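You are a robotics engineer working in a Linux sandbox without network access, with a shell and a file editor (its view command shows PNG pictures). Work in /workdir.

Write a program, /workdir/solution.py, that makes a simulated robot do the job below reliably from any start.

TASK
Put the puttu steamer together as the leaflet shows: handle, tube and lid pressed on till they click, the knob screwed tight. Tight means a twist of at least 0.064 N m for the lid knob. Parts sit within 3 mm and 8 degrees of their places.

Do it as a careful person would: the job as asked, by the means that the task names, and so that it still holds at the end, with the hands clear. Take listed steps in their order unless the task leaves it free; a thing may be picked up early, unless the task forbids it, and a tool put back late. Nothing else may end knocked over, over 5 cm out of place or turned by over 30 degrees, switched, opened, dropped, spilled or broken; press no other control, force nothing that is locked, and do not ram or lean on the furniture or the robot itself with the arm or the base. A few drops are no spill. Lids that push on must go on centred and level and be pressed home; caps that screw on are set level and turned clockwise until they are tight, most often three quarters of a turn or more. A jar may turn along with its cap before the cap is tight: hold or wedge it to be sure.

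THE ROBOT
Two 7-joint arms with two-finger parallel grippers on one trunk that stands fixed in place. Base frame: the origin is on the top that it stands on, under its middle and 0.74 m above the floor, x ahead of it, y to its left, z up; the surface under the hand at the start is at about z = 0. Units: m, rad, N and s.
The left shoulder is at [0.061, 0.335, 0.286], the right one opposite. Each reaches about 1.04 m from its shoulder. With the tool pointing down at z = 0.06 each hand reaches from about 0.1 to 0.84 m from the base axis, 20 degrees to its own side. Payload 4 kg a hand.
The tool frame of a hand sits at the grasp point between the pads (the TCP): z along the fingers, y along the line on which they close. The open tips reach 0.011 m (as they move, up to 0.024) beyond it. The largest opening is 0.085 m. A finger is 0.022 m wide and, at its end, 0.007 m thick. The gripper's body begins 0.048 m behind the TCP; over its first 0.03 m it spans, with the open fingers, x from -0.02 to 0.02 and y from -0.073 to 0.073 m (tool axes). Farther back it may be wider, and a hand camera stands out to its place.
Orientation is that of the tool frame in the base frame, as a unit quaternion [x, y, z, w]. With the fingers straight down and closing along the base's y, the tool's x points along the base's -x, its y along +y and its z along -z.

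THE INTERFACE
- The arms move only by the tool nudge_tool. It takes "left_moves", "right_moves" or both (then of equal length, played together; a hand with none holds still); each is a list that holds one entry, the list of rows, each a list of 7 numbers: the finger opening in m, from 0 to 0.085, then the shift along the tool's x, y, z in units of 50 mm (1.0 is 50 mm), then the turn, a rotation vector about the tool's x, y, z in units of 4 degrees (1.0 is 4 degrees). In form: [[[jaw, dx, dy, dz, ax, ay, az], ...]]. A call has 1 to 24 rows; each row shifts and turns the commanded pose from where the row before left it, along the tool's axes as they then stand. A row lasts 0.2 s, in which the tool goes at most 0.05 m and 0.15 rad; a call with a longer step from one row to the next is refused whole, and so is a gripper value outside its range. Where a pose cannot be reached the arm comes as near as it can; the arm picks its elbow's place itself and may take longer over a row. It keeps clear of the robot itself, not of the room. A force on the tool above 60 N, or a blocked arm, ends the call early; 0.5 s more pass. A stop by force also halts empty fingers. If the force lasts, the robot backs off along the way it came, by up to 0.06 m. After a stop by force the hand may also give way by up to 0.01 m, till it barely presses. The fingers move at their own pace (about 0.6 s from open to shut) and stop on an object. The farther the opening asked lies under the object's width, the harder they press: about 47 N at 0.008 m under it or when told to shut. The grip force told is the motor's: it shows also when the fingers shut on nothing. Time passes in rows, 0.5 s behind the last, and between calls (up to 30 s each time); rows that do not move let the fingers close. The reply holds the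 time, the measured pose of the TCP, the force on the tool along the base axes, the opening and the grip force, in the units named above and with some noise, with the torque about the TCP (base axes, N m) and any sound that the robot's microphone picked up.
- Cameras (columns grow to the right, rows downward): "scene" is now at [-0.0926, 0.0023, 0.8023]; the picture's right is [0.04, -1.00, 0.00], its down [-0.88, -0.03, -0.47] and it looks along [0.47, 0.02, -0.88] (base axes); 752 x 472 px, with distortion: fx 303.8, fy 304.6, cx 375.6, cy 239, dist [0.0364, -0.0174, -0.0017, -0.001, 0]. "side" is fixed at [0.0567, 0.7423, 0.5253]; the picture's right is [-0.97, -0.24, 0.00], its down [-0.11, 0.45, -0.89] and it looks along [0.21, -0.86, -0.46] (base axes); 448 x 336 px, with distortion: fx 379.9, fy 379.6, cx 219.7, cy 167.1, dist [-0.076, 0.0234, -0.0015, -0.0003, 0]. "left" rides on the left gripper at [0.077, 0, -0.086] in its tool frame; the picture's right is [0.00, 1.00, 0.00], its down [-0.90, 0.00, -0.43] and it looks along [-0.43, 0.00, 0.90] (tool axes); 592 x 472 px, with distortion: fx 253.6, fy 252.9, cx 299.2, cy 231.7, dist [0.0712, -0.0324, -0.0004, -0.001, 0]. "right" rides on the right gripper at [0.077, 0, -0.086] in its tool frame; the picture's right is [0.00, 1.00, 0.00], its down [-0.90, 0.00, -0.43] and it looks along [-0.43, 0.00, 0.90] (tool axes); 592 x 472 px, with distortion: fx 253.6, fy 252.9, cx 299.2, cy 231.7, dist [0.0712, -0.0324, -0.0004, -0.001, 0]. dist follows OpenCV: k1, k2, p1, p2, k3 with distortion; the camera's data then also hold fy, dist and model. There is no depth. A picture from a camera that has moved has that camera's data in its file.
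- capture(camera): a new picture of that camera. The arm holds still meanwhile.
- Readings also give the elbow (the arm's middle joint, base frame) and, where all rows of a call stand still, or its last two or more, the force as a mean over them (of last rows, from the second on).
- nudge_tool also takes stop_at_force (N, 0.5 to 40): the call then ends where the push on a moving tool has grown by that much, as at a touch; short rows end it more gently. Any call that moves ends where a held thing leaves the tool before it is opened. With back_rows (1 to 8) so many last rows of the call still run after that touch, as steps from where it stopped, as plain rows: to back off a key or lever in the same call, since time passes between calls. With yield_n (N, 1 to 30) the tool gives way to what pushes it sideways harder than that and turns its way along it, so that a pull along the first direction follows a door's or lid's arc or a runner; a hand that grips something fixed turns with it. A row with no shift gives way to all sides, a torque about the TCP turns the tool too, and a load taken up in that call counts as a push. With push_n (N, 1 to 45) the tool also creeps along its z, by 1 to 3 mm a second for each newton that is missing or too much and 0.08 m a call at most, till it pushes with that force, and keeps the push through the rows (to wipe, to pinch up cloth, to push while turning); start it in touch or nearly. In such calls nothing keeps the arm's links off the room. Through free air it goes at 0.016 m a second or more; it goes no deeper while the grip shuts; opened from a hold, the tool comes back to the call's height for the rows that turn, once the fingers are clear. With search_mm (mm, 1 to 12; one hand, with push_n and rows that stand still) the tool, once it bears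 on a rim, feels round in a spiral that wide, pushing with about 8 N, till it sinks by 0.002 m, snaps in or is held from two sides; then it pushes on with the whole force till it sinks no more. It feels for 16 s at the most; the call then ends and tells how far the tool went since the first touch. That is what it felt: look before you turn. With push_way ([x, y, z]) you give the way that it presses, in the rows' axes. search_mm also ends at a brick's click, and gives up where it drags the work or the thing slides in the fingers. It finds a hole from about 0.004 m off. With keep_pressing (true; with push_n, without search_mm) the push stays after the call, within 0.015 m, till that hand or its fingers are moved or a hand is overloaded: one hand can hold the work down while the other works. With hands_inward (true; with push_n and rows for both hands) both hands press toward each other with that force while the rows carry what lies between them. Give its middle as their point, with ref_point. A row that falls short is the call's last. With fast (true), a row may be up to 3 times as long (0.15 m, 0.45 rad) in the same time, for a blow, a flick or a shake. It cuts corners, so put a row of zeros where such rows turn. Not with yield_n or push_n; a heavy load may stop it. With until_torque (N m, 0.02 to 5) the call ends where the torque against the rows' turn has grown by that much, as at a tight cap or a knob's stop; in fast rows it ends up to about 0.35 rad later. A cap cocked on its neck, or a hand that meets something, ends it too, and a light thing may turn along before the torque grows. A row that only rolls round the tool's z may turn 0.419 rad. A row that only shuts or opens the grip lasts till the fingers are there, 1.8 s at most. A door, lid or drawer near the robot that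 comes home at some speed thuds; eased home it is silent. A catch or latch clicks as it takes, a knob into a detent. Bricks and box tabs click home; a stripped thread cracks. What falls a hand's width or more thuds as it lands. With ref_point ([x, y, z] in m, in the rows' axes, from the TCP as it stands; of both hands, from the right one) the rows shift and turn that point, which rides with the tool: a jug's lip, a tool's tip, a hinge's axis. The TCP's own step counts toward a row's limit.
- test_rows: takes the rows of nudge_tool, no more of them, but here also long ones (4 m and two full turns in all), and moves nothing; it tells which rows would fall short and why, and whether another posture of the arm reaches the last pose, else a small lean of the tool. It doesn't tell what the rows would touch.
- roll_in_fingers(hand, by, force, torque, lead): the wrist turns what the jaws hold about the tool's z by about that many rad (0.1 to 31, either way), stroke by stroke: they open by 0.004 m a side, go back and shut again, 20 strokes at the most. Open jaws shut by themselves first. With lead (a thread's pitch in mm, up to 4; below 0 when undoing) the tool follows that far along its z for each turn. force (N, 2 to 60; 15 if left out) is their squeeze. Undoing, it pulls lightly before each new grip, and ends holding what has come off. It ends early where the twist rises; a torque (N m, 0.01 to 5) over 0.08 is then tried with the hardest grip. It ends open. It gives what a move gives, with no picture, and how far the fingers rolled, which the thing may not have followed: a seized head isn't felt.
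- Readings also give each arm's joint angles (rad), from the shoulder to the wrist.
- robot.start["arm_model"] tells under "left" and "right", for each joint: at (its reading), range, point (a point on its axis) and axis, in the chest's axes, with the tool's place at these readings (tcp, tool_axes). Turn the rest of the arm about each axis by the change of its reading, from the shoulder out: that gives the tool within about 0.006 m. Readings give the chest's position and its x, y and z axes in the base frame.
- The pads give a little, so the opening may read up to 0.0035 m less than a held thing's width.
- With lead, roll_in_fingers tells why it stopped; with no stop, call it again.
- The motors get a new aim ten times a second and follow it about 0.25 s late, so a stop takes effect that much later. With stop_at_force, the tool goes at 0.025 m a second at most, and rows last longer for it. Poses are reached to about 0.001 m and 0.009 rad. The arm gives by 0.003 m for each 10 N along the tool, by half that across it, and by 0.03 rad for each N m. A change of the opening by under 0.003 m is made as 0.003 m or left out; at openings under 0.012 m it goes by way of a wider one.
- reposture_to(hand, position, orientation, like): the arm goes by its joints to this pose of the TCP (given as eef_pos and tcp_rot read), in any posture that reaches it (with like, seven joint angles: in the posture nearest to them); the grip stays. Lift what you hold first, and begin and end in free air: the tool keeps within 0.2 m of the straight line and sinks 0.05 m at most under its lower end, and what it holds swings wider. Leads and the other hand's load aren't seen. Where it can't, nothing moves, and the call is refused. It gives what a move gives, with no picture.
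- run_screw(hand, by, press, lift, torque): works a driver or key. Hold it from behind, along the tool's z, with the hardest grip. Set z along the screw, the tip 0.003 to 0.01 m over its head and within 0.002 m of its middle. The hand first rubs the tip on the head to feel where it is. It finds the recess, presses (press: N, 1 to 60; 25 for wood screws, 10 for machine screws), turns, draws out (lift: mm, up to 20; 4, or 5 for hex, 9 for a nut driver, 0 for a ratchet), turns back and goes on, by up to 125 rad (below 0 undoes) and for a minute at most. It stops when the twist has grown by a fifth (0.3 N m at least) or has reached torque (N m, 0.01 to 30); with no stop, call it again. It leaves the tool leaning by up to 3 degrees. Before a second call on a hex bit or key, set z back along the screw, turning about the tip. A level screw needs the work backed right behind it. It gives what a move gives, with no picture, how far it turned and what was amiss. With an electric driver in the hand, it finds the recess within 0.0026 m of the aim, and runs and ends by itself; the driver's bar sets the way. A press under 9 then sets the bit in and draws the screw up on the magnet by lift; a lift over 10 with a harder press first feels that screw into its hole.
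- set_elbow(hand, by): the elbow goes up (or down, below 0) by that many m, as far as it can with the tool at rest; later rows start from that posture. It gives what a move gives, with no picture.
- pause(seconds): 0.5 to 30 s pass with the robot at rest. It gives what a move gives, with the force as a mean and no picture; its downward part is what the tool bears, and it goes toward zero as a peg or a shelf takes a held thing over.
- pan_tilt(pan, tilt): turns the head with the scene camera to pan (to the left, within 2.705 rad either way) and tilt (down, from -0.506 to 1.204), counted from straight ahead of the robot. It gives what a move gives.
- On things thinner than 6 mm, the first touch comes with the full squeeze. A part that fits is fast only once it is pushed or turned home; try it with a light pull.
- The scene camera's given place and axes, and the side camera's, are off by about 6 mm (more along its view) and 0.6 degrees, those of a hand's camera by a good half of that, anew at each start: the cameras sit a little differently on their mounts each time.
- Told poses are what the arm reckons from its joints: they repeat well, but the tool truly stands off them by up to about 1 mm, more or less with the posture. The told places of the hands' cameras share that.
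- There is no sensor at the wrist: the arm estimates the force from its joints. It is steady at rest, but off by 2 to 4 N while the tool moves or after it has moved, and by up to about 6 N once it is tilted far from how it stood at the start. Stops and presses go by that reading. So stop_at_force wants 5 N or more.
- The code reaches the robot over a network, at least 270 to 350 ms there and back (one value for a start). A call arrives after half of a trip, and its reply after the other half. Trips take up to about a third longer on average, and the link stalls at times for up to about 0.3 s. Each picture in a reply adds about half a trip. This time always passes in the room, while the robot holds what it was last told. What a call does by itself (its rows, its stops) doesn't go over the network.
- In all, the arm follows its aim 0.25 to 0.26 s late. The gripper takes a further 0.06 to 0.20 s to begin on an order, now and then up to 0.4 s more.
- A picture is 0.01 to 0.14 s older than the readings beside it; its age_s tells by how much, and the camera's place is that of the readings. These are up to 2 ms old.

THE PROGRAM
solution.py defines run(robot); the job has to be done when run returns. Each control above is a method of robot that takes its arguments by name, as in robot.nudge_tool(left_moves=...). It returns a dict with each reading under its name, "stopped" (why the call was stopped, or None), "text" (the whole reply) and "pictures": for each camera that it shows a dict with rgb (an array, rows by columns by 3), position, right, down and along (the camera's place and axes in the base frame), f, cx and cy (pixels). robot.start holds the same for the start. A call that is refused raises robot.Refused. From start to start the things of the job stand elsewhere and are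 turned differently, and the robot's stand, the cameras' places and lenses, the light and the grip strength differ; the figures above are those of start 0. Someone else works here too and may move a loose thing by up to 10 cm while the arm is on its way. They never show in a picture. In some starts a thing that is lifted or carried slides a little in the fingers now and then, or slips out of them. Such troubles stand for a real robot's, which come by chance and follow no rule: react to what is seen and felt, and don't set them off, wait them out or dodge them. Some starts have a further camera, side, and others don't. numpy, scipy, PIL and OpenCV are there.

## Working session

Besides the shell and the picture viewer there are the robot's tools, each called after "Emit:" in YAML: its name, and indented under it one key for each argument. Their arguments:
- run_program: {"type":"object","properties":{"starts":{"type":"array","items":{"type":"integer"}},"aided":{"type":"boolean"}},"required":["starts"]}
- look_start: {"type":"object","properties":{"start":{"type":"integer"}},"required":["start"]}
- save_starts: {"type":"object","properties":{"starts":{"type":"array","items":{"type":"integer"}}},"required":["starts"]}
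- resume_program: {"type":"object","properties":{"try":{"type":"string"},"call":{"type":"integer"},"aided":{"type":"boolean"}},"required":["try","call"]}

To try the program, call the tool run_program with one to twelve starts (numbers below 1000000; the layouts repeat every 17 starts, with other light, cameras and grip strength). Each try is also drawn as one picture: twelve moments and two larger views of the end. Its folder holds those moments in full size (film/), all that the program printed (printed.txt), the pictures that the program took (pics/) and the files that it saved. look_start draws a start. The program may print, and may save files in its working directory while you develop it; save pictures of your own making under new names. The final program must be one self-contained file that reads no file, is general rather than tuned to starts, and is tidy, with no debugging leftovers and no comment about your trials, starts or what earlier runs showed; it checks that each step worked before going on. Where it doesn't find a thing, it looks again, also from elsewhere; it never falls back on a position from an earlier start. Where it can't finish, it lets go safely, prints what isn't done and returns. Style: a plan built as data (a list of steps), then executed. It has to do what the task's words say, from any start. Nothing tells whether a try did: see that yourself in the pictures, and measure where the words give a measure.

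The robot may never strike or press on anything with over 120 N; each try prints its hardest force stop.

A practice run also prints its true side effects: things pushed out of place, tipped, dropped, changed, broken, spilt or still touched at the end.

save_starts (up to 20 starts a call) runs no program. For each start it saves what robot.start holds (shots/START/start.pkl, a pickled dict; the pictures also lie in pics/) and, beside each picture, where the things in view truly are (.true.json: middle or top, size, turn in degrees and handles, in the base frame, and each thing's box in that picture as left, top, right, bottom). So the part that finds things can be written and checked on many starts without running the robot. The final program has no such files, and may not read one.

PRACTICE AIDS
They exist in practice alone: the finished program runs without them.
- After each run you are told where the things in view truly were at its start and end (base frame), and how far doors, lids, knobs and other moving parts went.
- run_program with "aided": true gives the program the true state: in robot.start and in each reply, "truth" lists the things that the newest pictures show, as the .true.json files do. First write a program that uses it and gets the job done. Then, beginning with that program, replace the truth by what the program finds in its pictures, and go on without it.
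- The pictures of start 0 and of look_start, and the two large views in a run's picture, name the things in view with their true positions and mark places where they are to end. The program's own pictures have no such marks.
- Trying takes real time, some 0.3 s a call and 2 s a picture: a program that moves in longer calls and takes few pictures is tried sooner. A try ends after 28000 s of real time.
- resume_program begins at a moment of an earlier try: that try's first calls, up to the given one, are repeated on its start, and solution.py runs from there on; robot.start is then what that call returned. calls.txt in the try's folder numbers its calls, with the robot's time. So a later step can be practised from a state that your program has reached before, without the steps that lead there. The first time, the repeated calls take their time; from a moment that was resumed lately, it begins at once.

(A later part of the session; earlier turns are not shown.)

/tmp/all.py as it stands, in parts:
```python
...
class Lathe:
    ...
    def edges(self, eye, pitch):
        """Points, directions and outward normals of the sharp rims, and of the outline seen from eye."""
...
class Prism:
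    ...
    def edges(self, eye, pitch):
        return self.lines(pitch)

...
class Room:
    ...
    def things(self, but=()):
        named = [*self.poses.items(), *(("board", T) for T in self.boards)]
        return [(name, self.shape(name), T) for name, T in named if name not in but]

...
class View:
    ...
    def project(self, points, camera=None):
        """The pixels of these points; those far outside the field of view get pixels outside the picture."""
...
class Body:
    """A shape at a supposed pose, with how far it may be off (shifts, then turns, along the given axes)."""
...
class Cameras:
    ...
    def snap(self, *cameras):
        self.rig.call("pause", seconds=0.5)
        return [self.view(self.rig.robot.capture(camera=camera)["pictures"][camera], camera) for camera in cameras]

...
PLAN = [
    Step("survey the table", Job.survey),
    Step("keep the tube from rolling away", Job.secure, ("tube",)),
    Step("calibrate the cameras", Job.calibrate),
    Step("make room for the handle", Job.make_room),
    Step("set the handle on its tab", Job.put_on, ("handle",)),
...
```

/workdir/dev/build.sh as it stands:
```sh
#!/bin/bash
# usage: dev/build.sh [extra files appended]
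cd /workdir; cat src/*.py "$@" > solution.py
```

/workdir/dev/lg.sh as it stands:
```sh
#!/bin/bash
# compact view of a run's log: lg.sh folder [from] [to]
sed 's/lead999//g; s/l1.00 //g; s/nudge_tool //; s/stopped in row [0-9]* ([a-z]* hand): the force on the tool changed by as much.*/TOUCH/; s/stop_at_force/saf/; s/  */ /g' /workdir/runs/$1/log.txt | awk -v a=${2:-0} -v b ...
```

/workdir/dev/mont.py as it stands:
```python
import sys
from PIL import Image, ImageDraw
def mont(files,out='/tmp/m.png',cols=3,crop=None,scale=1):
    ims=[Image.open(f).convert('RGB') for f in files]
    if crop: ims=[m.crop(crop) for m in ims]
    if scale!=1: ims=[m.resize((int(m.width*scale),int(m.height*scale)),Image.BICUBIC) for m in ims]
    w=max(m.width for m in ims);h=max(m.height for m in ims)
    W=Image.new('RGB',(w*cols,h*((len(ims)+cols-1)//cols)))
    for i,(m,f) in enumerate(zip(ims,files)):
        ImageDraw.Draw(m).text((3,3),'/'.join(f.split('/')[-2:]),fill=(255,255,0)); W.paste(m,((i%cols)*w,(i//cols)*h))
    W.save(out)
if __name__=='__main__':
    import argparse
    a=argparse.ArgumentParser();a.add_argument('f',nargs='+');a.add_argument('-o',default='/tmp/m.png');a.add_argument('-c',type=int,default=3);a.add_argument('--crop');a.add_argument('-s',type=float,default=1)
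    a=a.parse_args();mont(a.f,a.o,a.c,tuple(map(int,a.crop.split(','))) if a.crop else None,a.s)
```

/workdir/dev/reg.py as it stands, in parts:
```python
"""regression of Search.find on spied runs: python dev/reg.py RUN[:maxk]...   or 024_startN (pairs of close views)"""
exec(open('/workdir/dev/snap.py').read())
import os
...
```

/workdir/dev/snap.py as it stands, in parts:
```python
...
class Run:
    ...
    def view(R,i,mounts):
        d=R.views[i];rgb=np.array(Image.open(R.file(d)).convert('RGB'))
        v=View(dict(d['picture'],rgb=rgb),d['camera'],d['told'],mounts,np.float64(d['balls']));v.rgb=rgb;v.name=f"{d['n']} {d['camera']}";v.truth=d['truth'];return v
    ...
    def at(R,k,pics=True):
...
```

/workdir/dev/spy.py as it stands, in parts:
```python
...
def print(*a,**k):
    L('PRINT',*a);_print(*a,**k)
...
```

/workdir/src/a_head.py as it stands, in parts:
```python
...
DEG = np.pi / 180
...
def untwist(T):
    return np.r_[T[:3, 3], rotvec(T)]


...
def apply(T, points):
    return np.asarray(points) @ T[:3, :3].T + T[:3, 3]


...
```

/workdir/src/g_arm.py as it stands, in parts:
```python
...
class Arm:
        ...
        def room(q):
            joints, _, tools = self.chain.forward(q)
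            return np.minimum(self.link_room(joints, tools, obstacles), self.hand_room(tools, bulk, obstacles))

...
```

View /tmp/m.png

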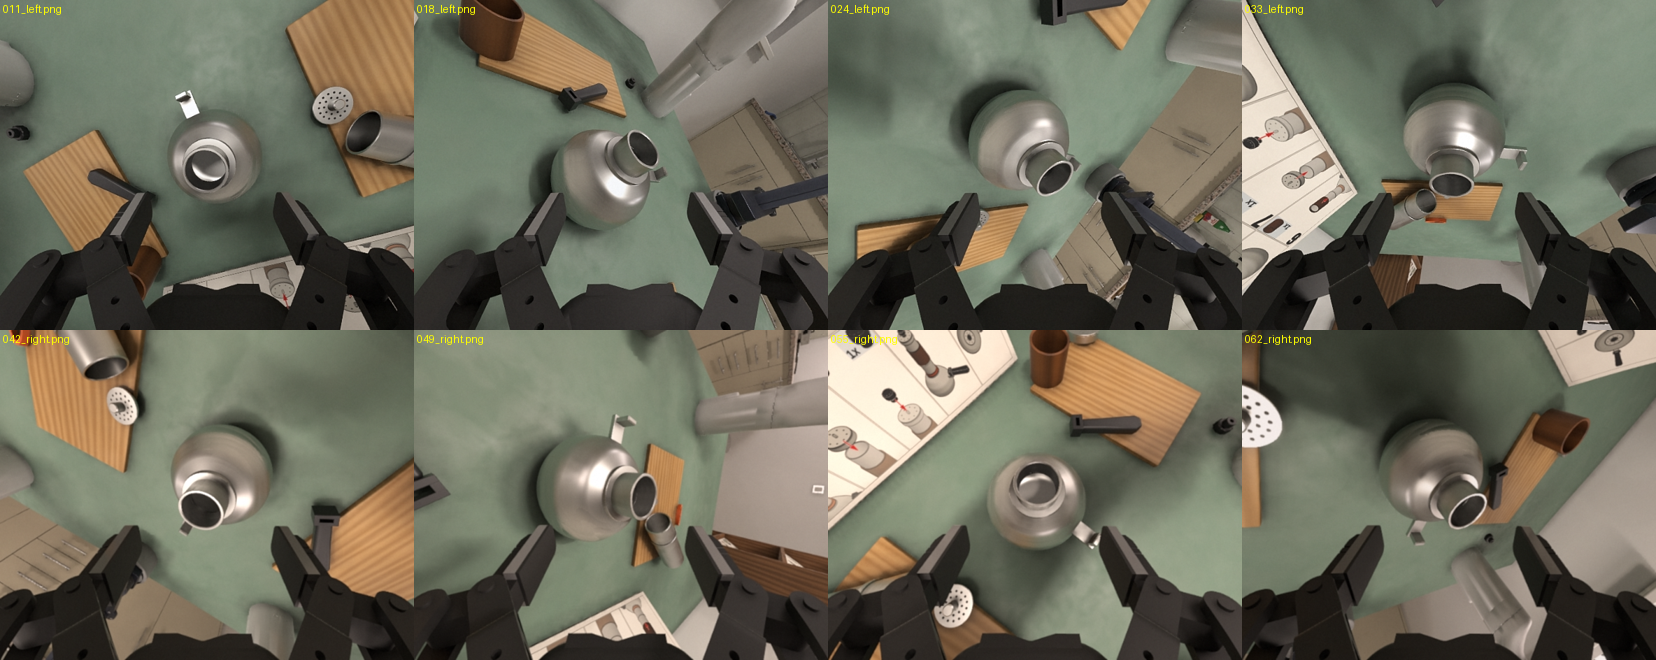

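```bash
cd /workdir/runs/041_start75/pics; ls *.png | tr '\n' ' ' | cut -c1-2200; echo; ls ../film
```

```text
000_left.png 000_right.png 000_scene.png 000_side.png 003_scene.png 006_scene.png 007_scene.png 008_scene.png 011_left.png 021_left.png 025_left.png 031_left.png 042_right.png 049_right.png 058_right.png 065_right.png 071_scene.png 075_right.png 078_right.png 089_left.png 098_left.png 104_right.png 107_left.png 108_right.png 113_left.png 114_right.png 120_left.png 121_right.png 128_left.png 139_right.png 164_left.png 167_left.png 171_left.png 175_left.png 181_left.png 191_left.png 197_right.png 201_left.png 202_right.png 206_left.png 207_right.png 211_left.png 212_right.png 221_left.png 230_left.png 233_left.png 237_left.png 244_left.png 249_left.png 258_left.png 264_right.png 267_left.png 268_right.png 273_left.png 274_right.png 279_left.png 280_right.png 283_left.png 286_left.png 292_left.png 306_left.png 309_right.png 312_left.png 313_right.png 318_left.png 319_right.png 332_left.png 333_right.png 339_right.png 342_right.png 348_right.png 359_right.png 369_left.png 372_left.png 373_right.png 377_left.png 378_right.png 387_left.png 388_right.png 391_right.png 394_right.png 400_right.png 413_right.png 418_left.png 421_left.png 422_right.png 427_left.png 428_right.png 438_left.png 439_right.png 443_right.png 447_right.png 458_left.png 466_left.png 472_right.png 475_left.png 476_right.png 480_left.png 481_right.png 485_left.png 486_right.png 492_right.png 500_left.png 591_left.png 596_left.png 

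00_0s.png
01_18s.png
02_54s.png
03_89s.png
04_156s.png
05_222s.png
06_347s.png
07_483s.png
08_633s.png
09_743s.png
10_873s.png
11_1014s.png
```

View /workdir/runs/041_start75/film.png

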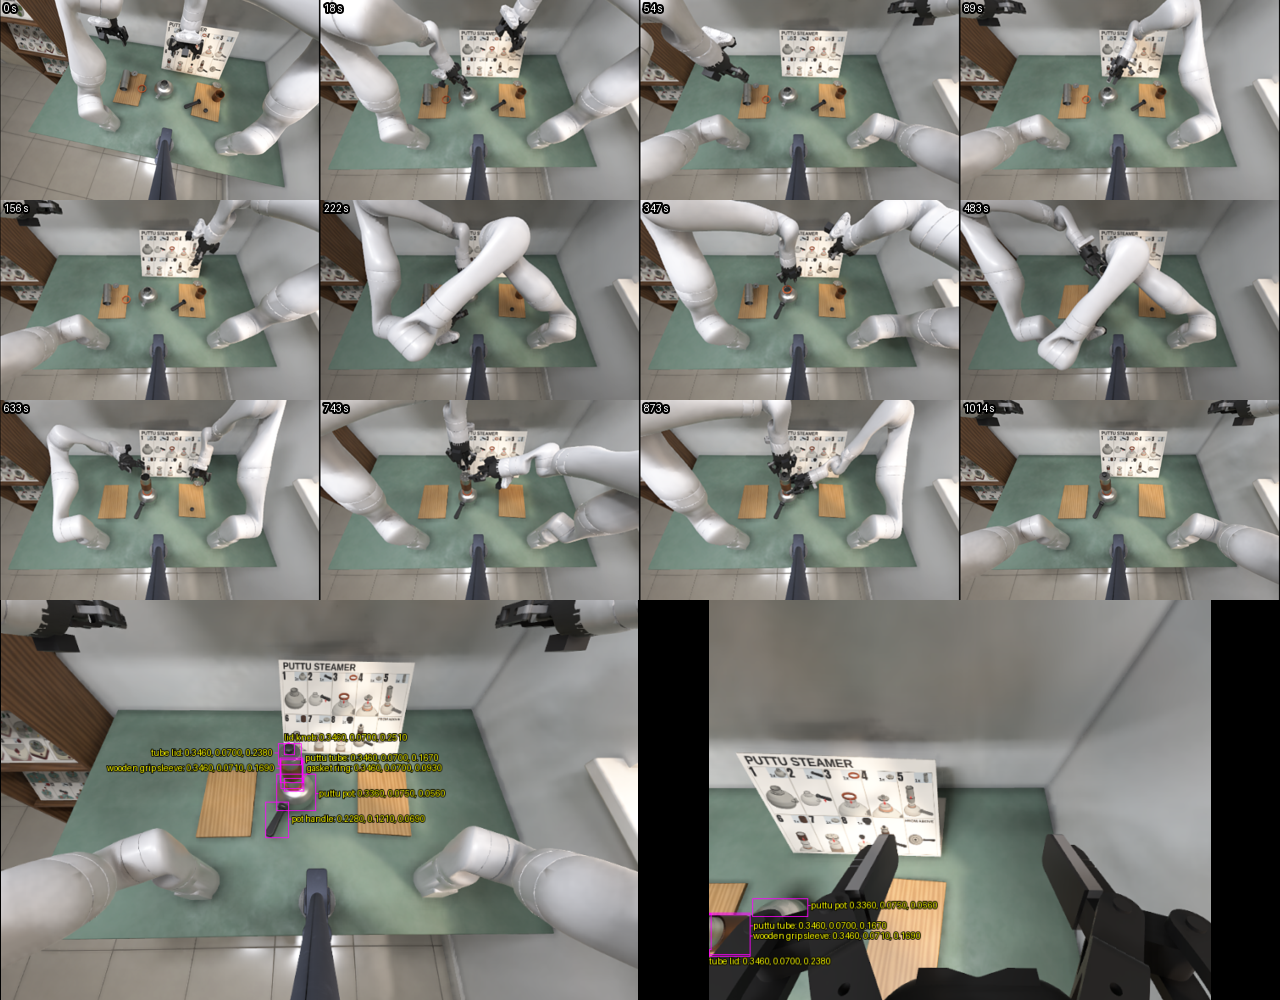

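```bash
cd /workdir/runs/041_start75/pics; python /workdir/dev/mont.py 280_right.png 313_right.png 319_right.png 359_right.png 388_right.png 387_left.png -c 3 -s 0.75
```

```text
(no output)
```

View /tmp/m.png

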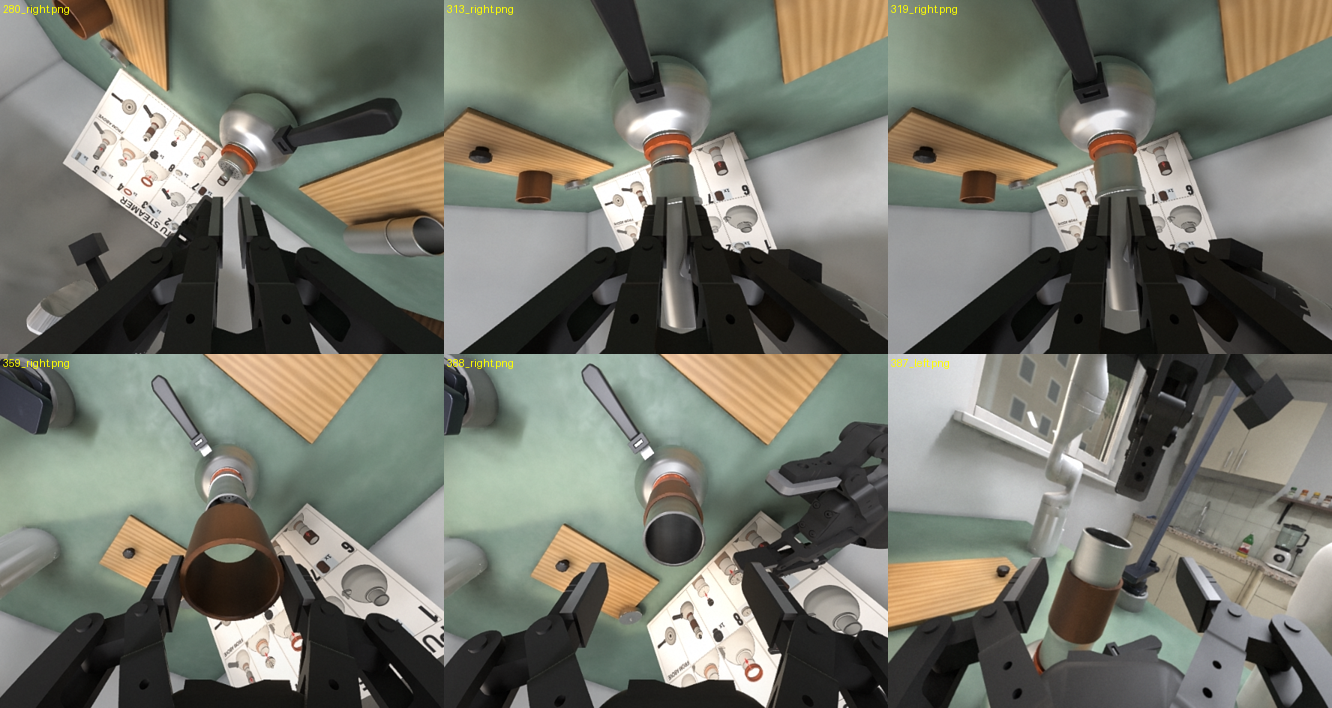

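```bash
cd /workdir && cat > dev/short.py <<'EOF'


# ==== practice only: up to the handle ====
PLAN[6:-1]=[]
ATTEMPTS=8
_carry2=carry_out
def carry_out(job,step):
    global ATTEMPTS
    ATTEMPTS=2 if 'calibrate' in step.text else 8
    return _carry2(job,step)
EOF
dev/build.sh dev/spy.py dev/short.py
```

```text
(no output)
```

Emit:
run_program:
  starts: [76,70,72,73,74]
  aided: true

```text
start 76: the program ran to its end; ended at 227 s after 105 calls; force stops 0; side effects: none; picture: runs/042_start76/film.png
truly, at the start (base frame, m): puttu pot middle [0.308, -0.072, 0.056], turned 177.0 degrees; gasket ring middle [0.354, 0.256, 0.013], turned 121.0 degrees; steam disc middle [0.326, 0.088, 0.023], turned 133.0 degrees; wooden grip sleeve middle [0.442, -0.276, 0.039], turned 152.0 degrees; puttu tube middle [0.41, 0.15, 0.038], turned 51.0 degrees; tube lid middle [0.442, -0.394, 0.018], turned 100.0 degrees; lid knob middle [0.144, -0.366, 0.011], turned -34.0 degrees; pot handle middle [0.304, -0.24, 0.021], turned -143.0 degrees; puttu steamer leaflet middle [0.616, -0.073, 0.133], turned -93.0 degrees; parts board middle [0.325, -0.32, 0.005], turned -90.0 degrees; parts board middle [0.334, 0.165, 0.005], turned -88.0 degrees
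truly, at the end (base frame, m): puttu pot middle [0.308, -0.072, 0.056], turned 177.0 degrees; gasket ring middle [0.354, 0.256, 0.013], turned 121.0 degrees; steam disc middle [0.326, 0.088, 0.023], turned 133.0 degrees; wooden grip sleeve middle [0.442, -0.276, 0.039], turned 152.0 degrees; puttu tube middle [0.41, 0.15, 0.038], turned 51.0 degrees; tube lid middle [0.442, -0.394, 0.018], turned 100.0 degrees; lid knob middle [0.144, -0.366, 0.011], turned -34.0 degrees; pot handle middle [0.304, -0.24, 0.021], turned -143.0 degrees
calibrate the cameras: the views of the pot do not agree
calibrate the cameras: the views of the pot do not agree
Not done: calibrate the cameras; make room for the handle; set the handle on its tab; press the handle on till it clicks

start 70: the program ran to its end; ended at 324 s after 162 calls; force stops 0; side effects: none; picture: runs/042_start70/film.png
truly, at the start (base frame, m): puttu pot middle [0.232, -0.111, 0.056], turned -67.0 degrees; gasket ring middle [0.292, 0.123, 0.015], turned 54.0 degrees; steam disc middle [0.41, 0.093, 0.023], turned -100.0 degrees; wooden grip sleeve middle [0.321, -0.268, 0.035], turned -34.0 degrees; puttu tube middle [0.329, 0.223, 0.035], turned 170.0 degrees; tube lid middle [0.229, -0.297, 0.021], turned 70.0 degrees; lid knob middle [0.402, -0.35, 0.021], turned -108.0 degrees; pot handle middle [0.269, -0.454, 0.021], turned 82.0 degrees; puttu steamer leaflet middle [0.606, -0.296, 0.133], turned -89.0 degrees; parts board middle [0.34, 0.13, 0.005], turned -87.0 degrees; parts board middle [0.325, -0.37, 0.005], turned -90.0 degrees
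truly, at the end (base frame, m): puttu pot middle [0.236, -0.107, 0.056], turned -32.0 degrees; gasket ring middle [0.292, 0.123, 0.015], turned 54.0 degrees; steam disc middle [0.41, 0.093, 0.023], turned -100.0 degrees; wooden grip sleeve middle [0.321, -0.268, 0.035], turned -34.0 degrees; puttu tube middle [0.329, 0.223, 0.035], turned 170.0 degrees; tube lid middle [0.229, -0.297, 0.021], turned 70.0 degrees; lid knob middle [0.402, -0.35, 0.021], turned -108.0 degrees; pot handle middle [0.336, -0.169, 0.069], turned -32.0 degrees
The steamer is put together.

start 72: the program ran to its end; ended at 409 s after 227 calls; force stops 0; side effects: none; picture: runs/042_start72/film.png
truly, at the start (base frame, m): puttu pot middle [0.289, -0.09, 0.056], turned -151.0 degrees; gasket ring middle [0.23, 0.119, 0.015], turned -48.0 degrees; steam disc middle [0.234, 0.273, 0.02], turned 31.0 degrees; wooden grip sleeve middle [0.441, -0.269, 0.039], turned -128.0 degrees; puttu tube middle [0.32, 0.086, 0.035], turned -117.0 degrees; tube lid middle [0.321, -0.402, 0.02], turned -93.0 degrees; lid knob middle [0.284, -0.276, 0.021], turned -51.0 degrees; pot handle middle [0.194, -0.392, 0.02], turned -33.0 degrees; puttu steamer leaflet middle [0.615, -0.201, 0.133], turned -93.0 degrees; parts board middle [0.324, -0.313, 0.005], turned -87.0 degrees; parts board middle [0.325, 0.18, 0.005], turned -90.0 degrees
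truly, at the end (base frame, m): puttu pot middle [0.292, -0.093, 0.056], turned -138.0 degrees; gasket ring middle [0.23, 0.119, 0.015], turned -48.0 degrees; steam disc middle [0.234, 0.273, 0.02], turned 31.0 degrees; wooden grip sleeve middle [0.441, -0.269, 0.039], turned -128.0 degrees; puttu tube middle [0.32, 0.086, 0.035], turned -117.0 degrees; tube lid middle [0.321, -0.402, 0.02], turned -93.0 degrees; lid knob middle [0.284, -0.276, 0.021], turned -51.0 degrees; pot handle middle [0.205, -0.172, 0.069], turned -138.0 degrees
The steamer is put together.

start 73: the program ran to its end; ended at 439 s after 211 calls; force stops 0; side effects: none; picture: runs/042_start73/film.png
truly, at the start (base frame, m): puttu pot middle [0.2, 0.119, 0.056], turned 35.0 degrees; gasket ring middle [0.358, 0.24, 0.013], turned -103.0 degrees; steam disc middle [0.17, 0.407, 0.023], turned 48.0 degrees; wooden grip sleeve middle [0.348, -0.211, 0.039], turned 179.0 degrees; puttu tube middle [0.412, 0.399, 0.035], turned 22.0 degrees; tube lid middle [0.262, -0.265, 0.018], turned -165.0 degrees; lid knob middle [0.346, -0.11, 0.021], turned 177.0 degrees; pot handle middle [0.164, -0.21, 0.021], turned 113.0 degrees; puttu steamer leaflet middle [0.549, 0.012, 0.133], turned -98.0 degrees; parts board middle [0.275, -0.17, 0.005], turned -90.0 degrees; parts board middle [0.275, 0.33, 0.005], turned -90.0 degrees
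truly, at the end (base frame, m): puttu pot middle [0.201, 0.116, 0.056], turned 13.0 degrees; gasket ring middle [0.358, 0.24, 0.013], turned -103.0 degrees; steam disc middle [0.17, 0.407, 0.023], turned 48.0 degrees; wooden grip sleeve middle [0.373, -0.247, 0.039], turned -179.0 degrees; puttu tube middle [0.412, 0.399, 0.035], turned 22.0 degrees; tube lid middle [0.262, -0.265, 0.018], turned -165.0 degrees; lid knob middle [0.346, -0.11, 0.021], turned 177.0 degrees; pot handle middle [0.316, 0.143, 0.069], turned 13.0 degrees
set the handle on its tab: the handle left the fingers
The steamer is put together.

start 74: the program ran to its end; ended at 341 s after 161 calls; force stops 0; side effects: pt tube on the floor; picture: runs/042_start74/film.png
truly, at the start (base frame, m): puttu pot middle [0.259, -0.092, 0.056], turned 13.0 degrees; gasket ring middle [0.192, 0.098, 0.013], turned -146.0 degrees; steam disc middle [0.441, 0.082, 0.023], turned 161.0 degrees; wooden grip sleeve middle [0.396, -0.383, 0.039], turned 164.0 degrees; puttu tube middle [0.42, 0.185, 0.037], turned -58.0 degrees; tube lid middle [0.266, -0.445, 0.021], turned 9.0 degrees; lid knob middle [0.323, -0.293, 0.011], turned 46.0 degrees; pot handle middle [0.211, -0.323, 0.021], turned -120.0 degrees; puttu steamer leaflet middle [0.616, -0.276, 0.133], turned -91.0 degrees; parts board middle [0.325, 0.128, 0.005], turned -94.0 degrees; parts board middle [0.32, -0.386, 0.005], turned -91.0 degrees
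truly, at the end (base frame, m): puttu pot middle [0.259, -0.093, 0.056], turned 10.0 degrees; gasket ring middle [0.191, 0.097, 0.013], turned -146.0 degrees; steam disc middle [0.441, 0.082, 0.023], turned 161.0 degrees; wooden grip sleeve middle [0.396, -0.383, 0.039], turned 164.0 degrees; puttu tube middle [0.39, 1.249, -0.712], turned 51.0 degrees; tube lid middle [0.266, -0.445, 0.021], turned 9.0 degrees; lid knob middle [0.323, -0.293, 0.011], turned 46.0 degrees; pot handle middle [0.374, -0.072, 0.069], turned 10.0 degrees
keep the tube from rolling away: the tube left the fingers
The steamer is put together.
```

```bash
cd /workdir; W=330 dev/lg.sh 042_start76 0 60; echo; W=230 dev/lg.sh 042_start74 0 70 | grep -av "^[0-9 ]* find.*\(ring\|knob\|lid\|disc\|sleeve\)"
```

```text
 0 0 ===== survey the table cpu0
 3 3 find #0 leaflet 3 -> leaflet s0.32 w0.23 l0.65 ev46 @[618.5 -72.3 132.5] 
 3 3 find #1 pot 3 -> pot s0.27 w0.15 l0.62 ev-60 @[310.9 -77.9 56. ] e[0.2 2.2] yaw+43.5
 3 3 find #2 tube 3 -> tube s0.41 w0.17 l0.57 ev130 @[414.6 152.6 32.9] e[ 4.6 2.6 -5.1] tilt 90.0/91.0
 3 3 stirs #6 tube cpu5
 7 9 = False
 7 9 ===== keep the tube from rolling away cpu6
 7 9 ===== calibrate the cameras cpu6
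 7 9 calibrate cpu6
 54 99 meas #7 pot 8 -> pot s0.35 w0.27 l0.64 ev564 @[307.4 -70.6 56.1] e[-0.5 1.5] yaw-0.1
 54 99 . pot s0.44 w0.16 l0.64 ev1672 @[308.2 -72.2 56.1] e[ 0.2 -0.3] yaw+0.1 9
 54 99 meas #8 pot 8 -> pot s0.46 w0.41 ev1787 @[308.2 -72.2 56.1] e[ 0.2 -0.4] yaw+0.1
 54 99 . pot s0.44 w0.15 ev1684 @[308.2 -72.2 56.1] e[ 0.2 -0.4] yaw+0.1 9
 54 99 !! TROUBLE the views of the pot do not agree
 54 99 PRINT calibrate the cameras: the views of the pot do not agree
 54 99 recover cpu46
 57 132 find #9 leaflet 1 -> leaflet s0.62 w0.62 ev128 @[603.6 -78.4 132.5] 
 57 132 find #10 pot 1 -> pot s0.47 w0.47 l0.54 ev112 @[284.3 -74.1 56. ] e[-23.6 -2.1] yaw-0.0
 57 132 find #11 tube 1 -> tube s0.49 w0.49 l0.54 ev75 @[395.9 151. 26.2] e[-14.1 1. -11.8] tilt 88.9/91.0
 57 132 stirs #15 tube cpu48

 0 0 ===== survey the table cpu1
 3 3 find #0 leaflet 3 -> leaflet s0.41 w0.28 l0.69 ev76 @[ 621.6 -273.8 132.5] 
 3 3 find #1 pot 3 -> pot s0.38 w0.31 l0.49 ev82 @[263.2 -89. 56. ] e[4.1 3.4] yaw-2.0
 3 3 find #2 tube 3 -> tube s0.38 w0.26 l0.54 ev76 @[420.5 184.6 28.4] e[ 0.5 0.6 -8.6] tilt 91.7/92.0
 3 3 stirs #6 tube cpu5
 7 9 = True
 7 9 ===== keep the tube from rolling away cpu5
 10 14 meas #7 tube 1 -> tube s0.35 w0.35 l0.56 ev48 lead85 @[419.1 186.7 28.4] e[ 1.1 -1.3 -8.6] tilt 92.6/93.0
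 15 22 meas #9 tube 1 -> tube s0.59 w0.59 ev308 lead241 @[416. 187.3 28.9] e[-2. -2.7 -8.1] tilt 92.6/93.0
 17 27 > left {'saf': 9} z 34.4 F [ 0.1 -0.8 0.9] w 85.1 {}
 18 29 held left w51.1/52.0 lean60 tilt33 off [-0. -0.1 0.1]
 20 32 set_down left cpu7
 22 36 > reposture_to left {} z 165.4 F [-1.5 0.5 0.2] w 0.0 {'stopped': 'stopped (left hand): the held thing left the tool; the commanded pose is now the measured one', 'heard': 'thud', 'stopped (left hand)': 'the held thing left
 22 36 !! TROUBLE the tube left the fingers
 22 36 PRINT keep the tube from rolling away: the tube left the fingers
 22 36 recover cpu7
 22 36 ===== calibrate the cameras cpu7
 22 36 calibrate cpu7
 26 43 > reposture_to right {} z 299.9 F [1.9 0.8 0.5] w 85.1 {'heard': 'thud, thud'}
 70 142 meas #10 pot 8 -> pot s0.34 w0.21 l0.58 ev460 lead487 @[258.4 -91.6 55.1] e[-0.8 0.7] yaw-0.5
 70 142 . pot s0.49 w0.41 l0.58 ev2113 lead487 @[259. -92.5 56.3] e[-0.1 -0.5] yaw-0.1 9
 70 142 meas #11 pot 8 -> pot s0.49 w0.41 ev2103 @[258.9 -92.6 56.4] e[-0.3 -0.6] yaw-0.1
 70 142 . pot s0.49 w0.41 ev2137 @[258.9 -92.5 56.5] e[-0.2 -0.5] yaw-0.1 9
 70 142 mounts ('scene', array([ 2.3, 2.1, -2.4, -0.5, 0.2, -0.6])) ('left', array([-0.1, 1. , -8.9, -0. , -0.2, -0. ])) ('right', array([ 0.6, -0.5, -5.2, 0.4, -0.3, -0.2]))
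 70 142 find #15 leaflet 9 -> leaflet s0.48 w0.47 l0.62 ev101 @[ 615.1 -275. 132.5] 
 70 142 find #16 tube 9 -> tube s0.13 w0.05 l0.40 ev-293 @[ 203.7 -367.7 84.9] e[ -186.3 -1616.7 796.9] tilt 3.9/91.0
 70 142 find #19 handle 9 -> handle s0.55 w0.43 l0.63 ev416 @[ 211.6 -324.3 20.6] e[ 0.6 -1.3 -0.4] tilt 0.3/0.0
 70 142 ===== make room for the handle cpu63
 70 142 turn 0
 70 142 ===== set the handle on its tab cpu63
 70 142 locate handle cpu63
```

```bash
cd /workdir && cat dev/snap.py | cut -c1-200; export OMP_NUM_THREADS=1 OPENBLAS_NUM_THREADS=1; dev/build.sh; grep -a -h "mounts (" runs/03[2-9]*/log.txt runs/04*/log.txt | sed 's/array//g; s/.*mounts (.scene., (\[\([^]]*\)\].*/\1/' | tr -d ',' | awk '{for(i=1;i<=6;i++){s[i]+=$i*$i; if($i*$i>m[i])m[i]=$i*$i}; n++} END{printf "n=%d rms:",n; for(i=1;i<=6;i++)printf " %.2f",sqrt(s[i]/n); printf " max:"; for(i=1;i<=6;i++)printf " %.2f",sqrt(m[i]); print ""}'; grep -a -h -B1 "mounts (" runs/03[2-9]*/log.txt runs/04*/log.txt | grep -a "pot s" | sed 's/.*pot s\([0-9.]*\) w\([0-9.]*\).*/\2/' | sort -n | tr '\n' ' '
```

```text
"""Rebuild the state of a spied run:  R=Run(folder); j,s,args=R.at(k)"""
exec(open('/workdir/dev/data.py').read())
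from PIL import Image
class Run:
    def __init__(R,folder):
        R.folder=folder=glob.glob(f'/workdir/runs/{folder}')[-1];R.__dict__.update(pickle.load(open(folder+'/spy.pkl','rb')))
    def view(R,i,mounts):
        d=R.views[i];rgb=np.array(Image.open(R.file(d)).convert('RGB'))
        v=View(dict(d['picture'],rgb=rgb),d['camera'],d['told'],mounts,np.float64(d['balls']));v.rgb=rgb;v.name=f"{d['n']} {d['camera']}";v.truth=d['truth'];return v
    def file(R,d):
        if d['n']==0: return f"{R.folder}/pics/000_{d['camera']}.png"
        fs=sorted((int(f.split('/')[-1].split('_')[0]),f) for f in glob.glob(R.folder+'/pics/*.png') if '/000_' not in f)
        f=fs[[r[0] for r in R.replies if r[1]=='capture'].index(d['n'])][1];assert d['camera'] in f;return f
    def at(R,k,pics=True):
        s=R.snaps[k];j=Job.__new__(Job);j.room=r=Room();j.rig=Rig(types.SimpleNamespace(start=R.start),r);j.eyes=Eyes(j.rig);j.hands=Hands(j.rig,j.eyes)
        j.rig.readings.update(s['readings']);r.back,r.right,r.left=s['table'];r.boards=list(s['boards']);j.eyes.mounts.update(s['mounts'])
        for n,T in s['mounted'].items(): r.mount(n,T)
        r.poses=dict(s['poses'])
        for a,l in zip(j.rig.arms,s['loads']): a.load=l and Load(l[0],l[1],Grasp(*l[2]))
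        if not pics: return j,s,None
        def un(a):
            if isinstance(a,tuple) and a and isinstance(a[0],str):
                return R.view(a[1],j.eyes.mounts) if a[0]=='view' else [R.view(i,j.eyes.mounts) for i in a[1]] if a[0]=='views' else j.rig.arms[HANDS.index(a[1])]
            return a
        if s['extra']: j.search=Search(r,s['extra'][0],un(s['extra'][1]),s['extra'][2])
        return j,s,[un(a) for a in s['args']]
def desc(b): return 'None' if b is None else f"s{b.support:.2f} w{b.weakest:.2f} l{b.likeness:.2f} ev{b.evidence:.0f} @{b.centre*1e3} tilt{angle_between(b.T[:3,2],Z)/DEG:.1f}"
n=45 rms: 2.16 1.77 6.27 0.40 0.30 0.36 max: 5.30 3.70 10.80 0.90 0.60 0.90
0.30 0.33 0.34 0.34 0.35 0.35 0.36 0.36 0.36 0.36 0.36 0.36 0.37 0.37 0.37 0.37 0.37 0.38 0.38 0.39 0.39 0.39 0.39 0.39 0.39 0.40 0.40 0.40 0.40 0.41 0.41 0.41 0.41 0.41 0.41 0.42 0.42 0.42 0.42 0.42 0.43 0.43 0.43 0.44 0.45 
```

```bash
cd /workdir && export OMP_NUM_THREADS=1 OPENBLAS_NUM_THREADS=1; cat > /tmp/c76.py <<'EOF'
exec(open('/workdir/dev/snap.py').read())
R=Run('042_start76')
for k in (7,8,9):
    s=R.snaps[k];print(k,s['what'],{c:(untwist(T)*np.r_[[1e3]*3,[1/DEG]*3]).round(1) for c,T in s['mounts'].items()})
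    for T in s['boards']: print('  board',(T[:3,3]*1e3).round(),round(np.arctan2(T[1,0],T[0,0])/DEG))
j,s,a=R.at(8)
print([ (i,v['n'],v['camera']) for i,v in enumerate(R.views)][:18])
i=[i for i,v in enumerate(R.views) if v['camera']=='scene' and v['n']>40][0]
ims=[]
for mount in (np.eye(4),s['mounts']['scene']):
    v=R.view(i,dict(j.eyes.mounts,scene=mount));im=cv2.resize(v.rgb,None,fx=3,fy=3,interpolation=cv2.INTER_CUBIC)
    for name,shape,T in j.room.things():
        if name in('pot','board'):
            for p in v.project(apply(T,Body(shape,T).edges(v,[]).points)): cv2.circle(im,(int(p[0]*3+1),int(p[1]*3+1)),1,(255,0,255),-1)
    ims.append(im[480:960,600:1800])
Image.fromarray(np.vstack(ims)).save('/tmp/m.png')
EOF
python /tmp/c76.py
```

```text
7 measure {'scene': array([0., 0., 0., 0., 0., 0.]), 'left': array([0., 0., 0., 0., 0., 0.]), 'right': array([0., 0., 0., 0., 0., 0.])}
  board [ 298. -321.    0.] 90
  board [311. 167.   0.] 92
8 measure {'scene': array([ 0.3,  1.3, -3.2,  0.2, -0.1,  0.4]), 'left': array([-1.7,  0.6, -5.2,  0.6, -0.1,  0.3]), 'right': array([ 1.4, -0.4,  3.3,  0.3,  0.1, -0.5])}
  board [ 296. -321.   -0.] 90
  board [314. 166.  -0.] 92
9 find {'scene': array([ 0.3,  1.9, -3.6,  0.2, -0.1,  0.3]), 'left': array([-1.7,  0.7, -5.2,  0.6, -0.1,  0.3]), 'right': array([ 1.5, -0.4,  3.3,  0.3,  0.1, -0.5])}
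  board [ 296. -321.   -0.] 90
  board [313. 166.  -0.] 92
[(0, 0, 'left'), (1, 0, 'right'), (2, 3, 'scene'), (3, 5, 'scene'), (4, 6, 'scene'), (5, 7, 'scene'), (6, 10, 'left'), (7, 15, 'left'), (8, 20, 'left'), (9, 27, 'left'), (10, 34, 'right'), (11, 39, 'right'), (12, 44, 'right'), (13, 49, 'right'), (14, 54, 'scene'), (15, 57, 'scene'), (16, 59, 'scene'), (17, 60, 'scene')]
```

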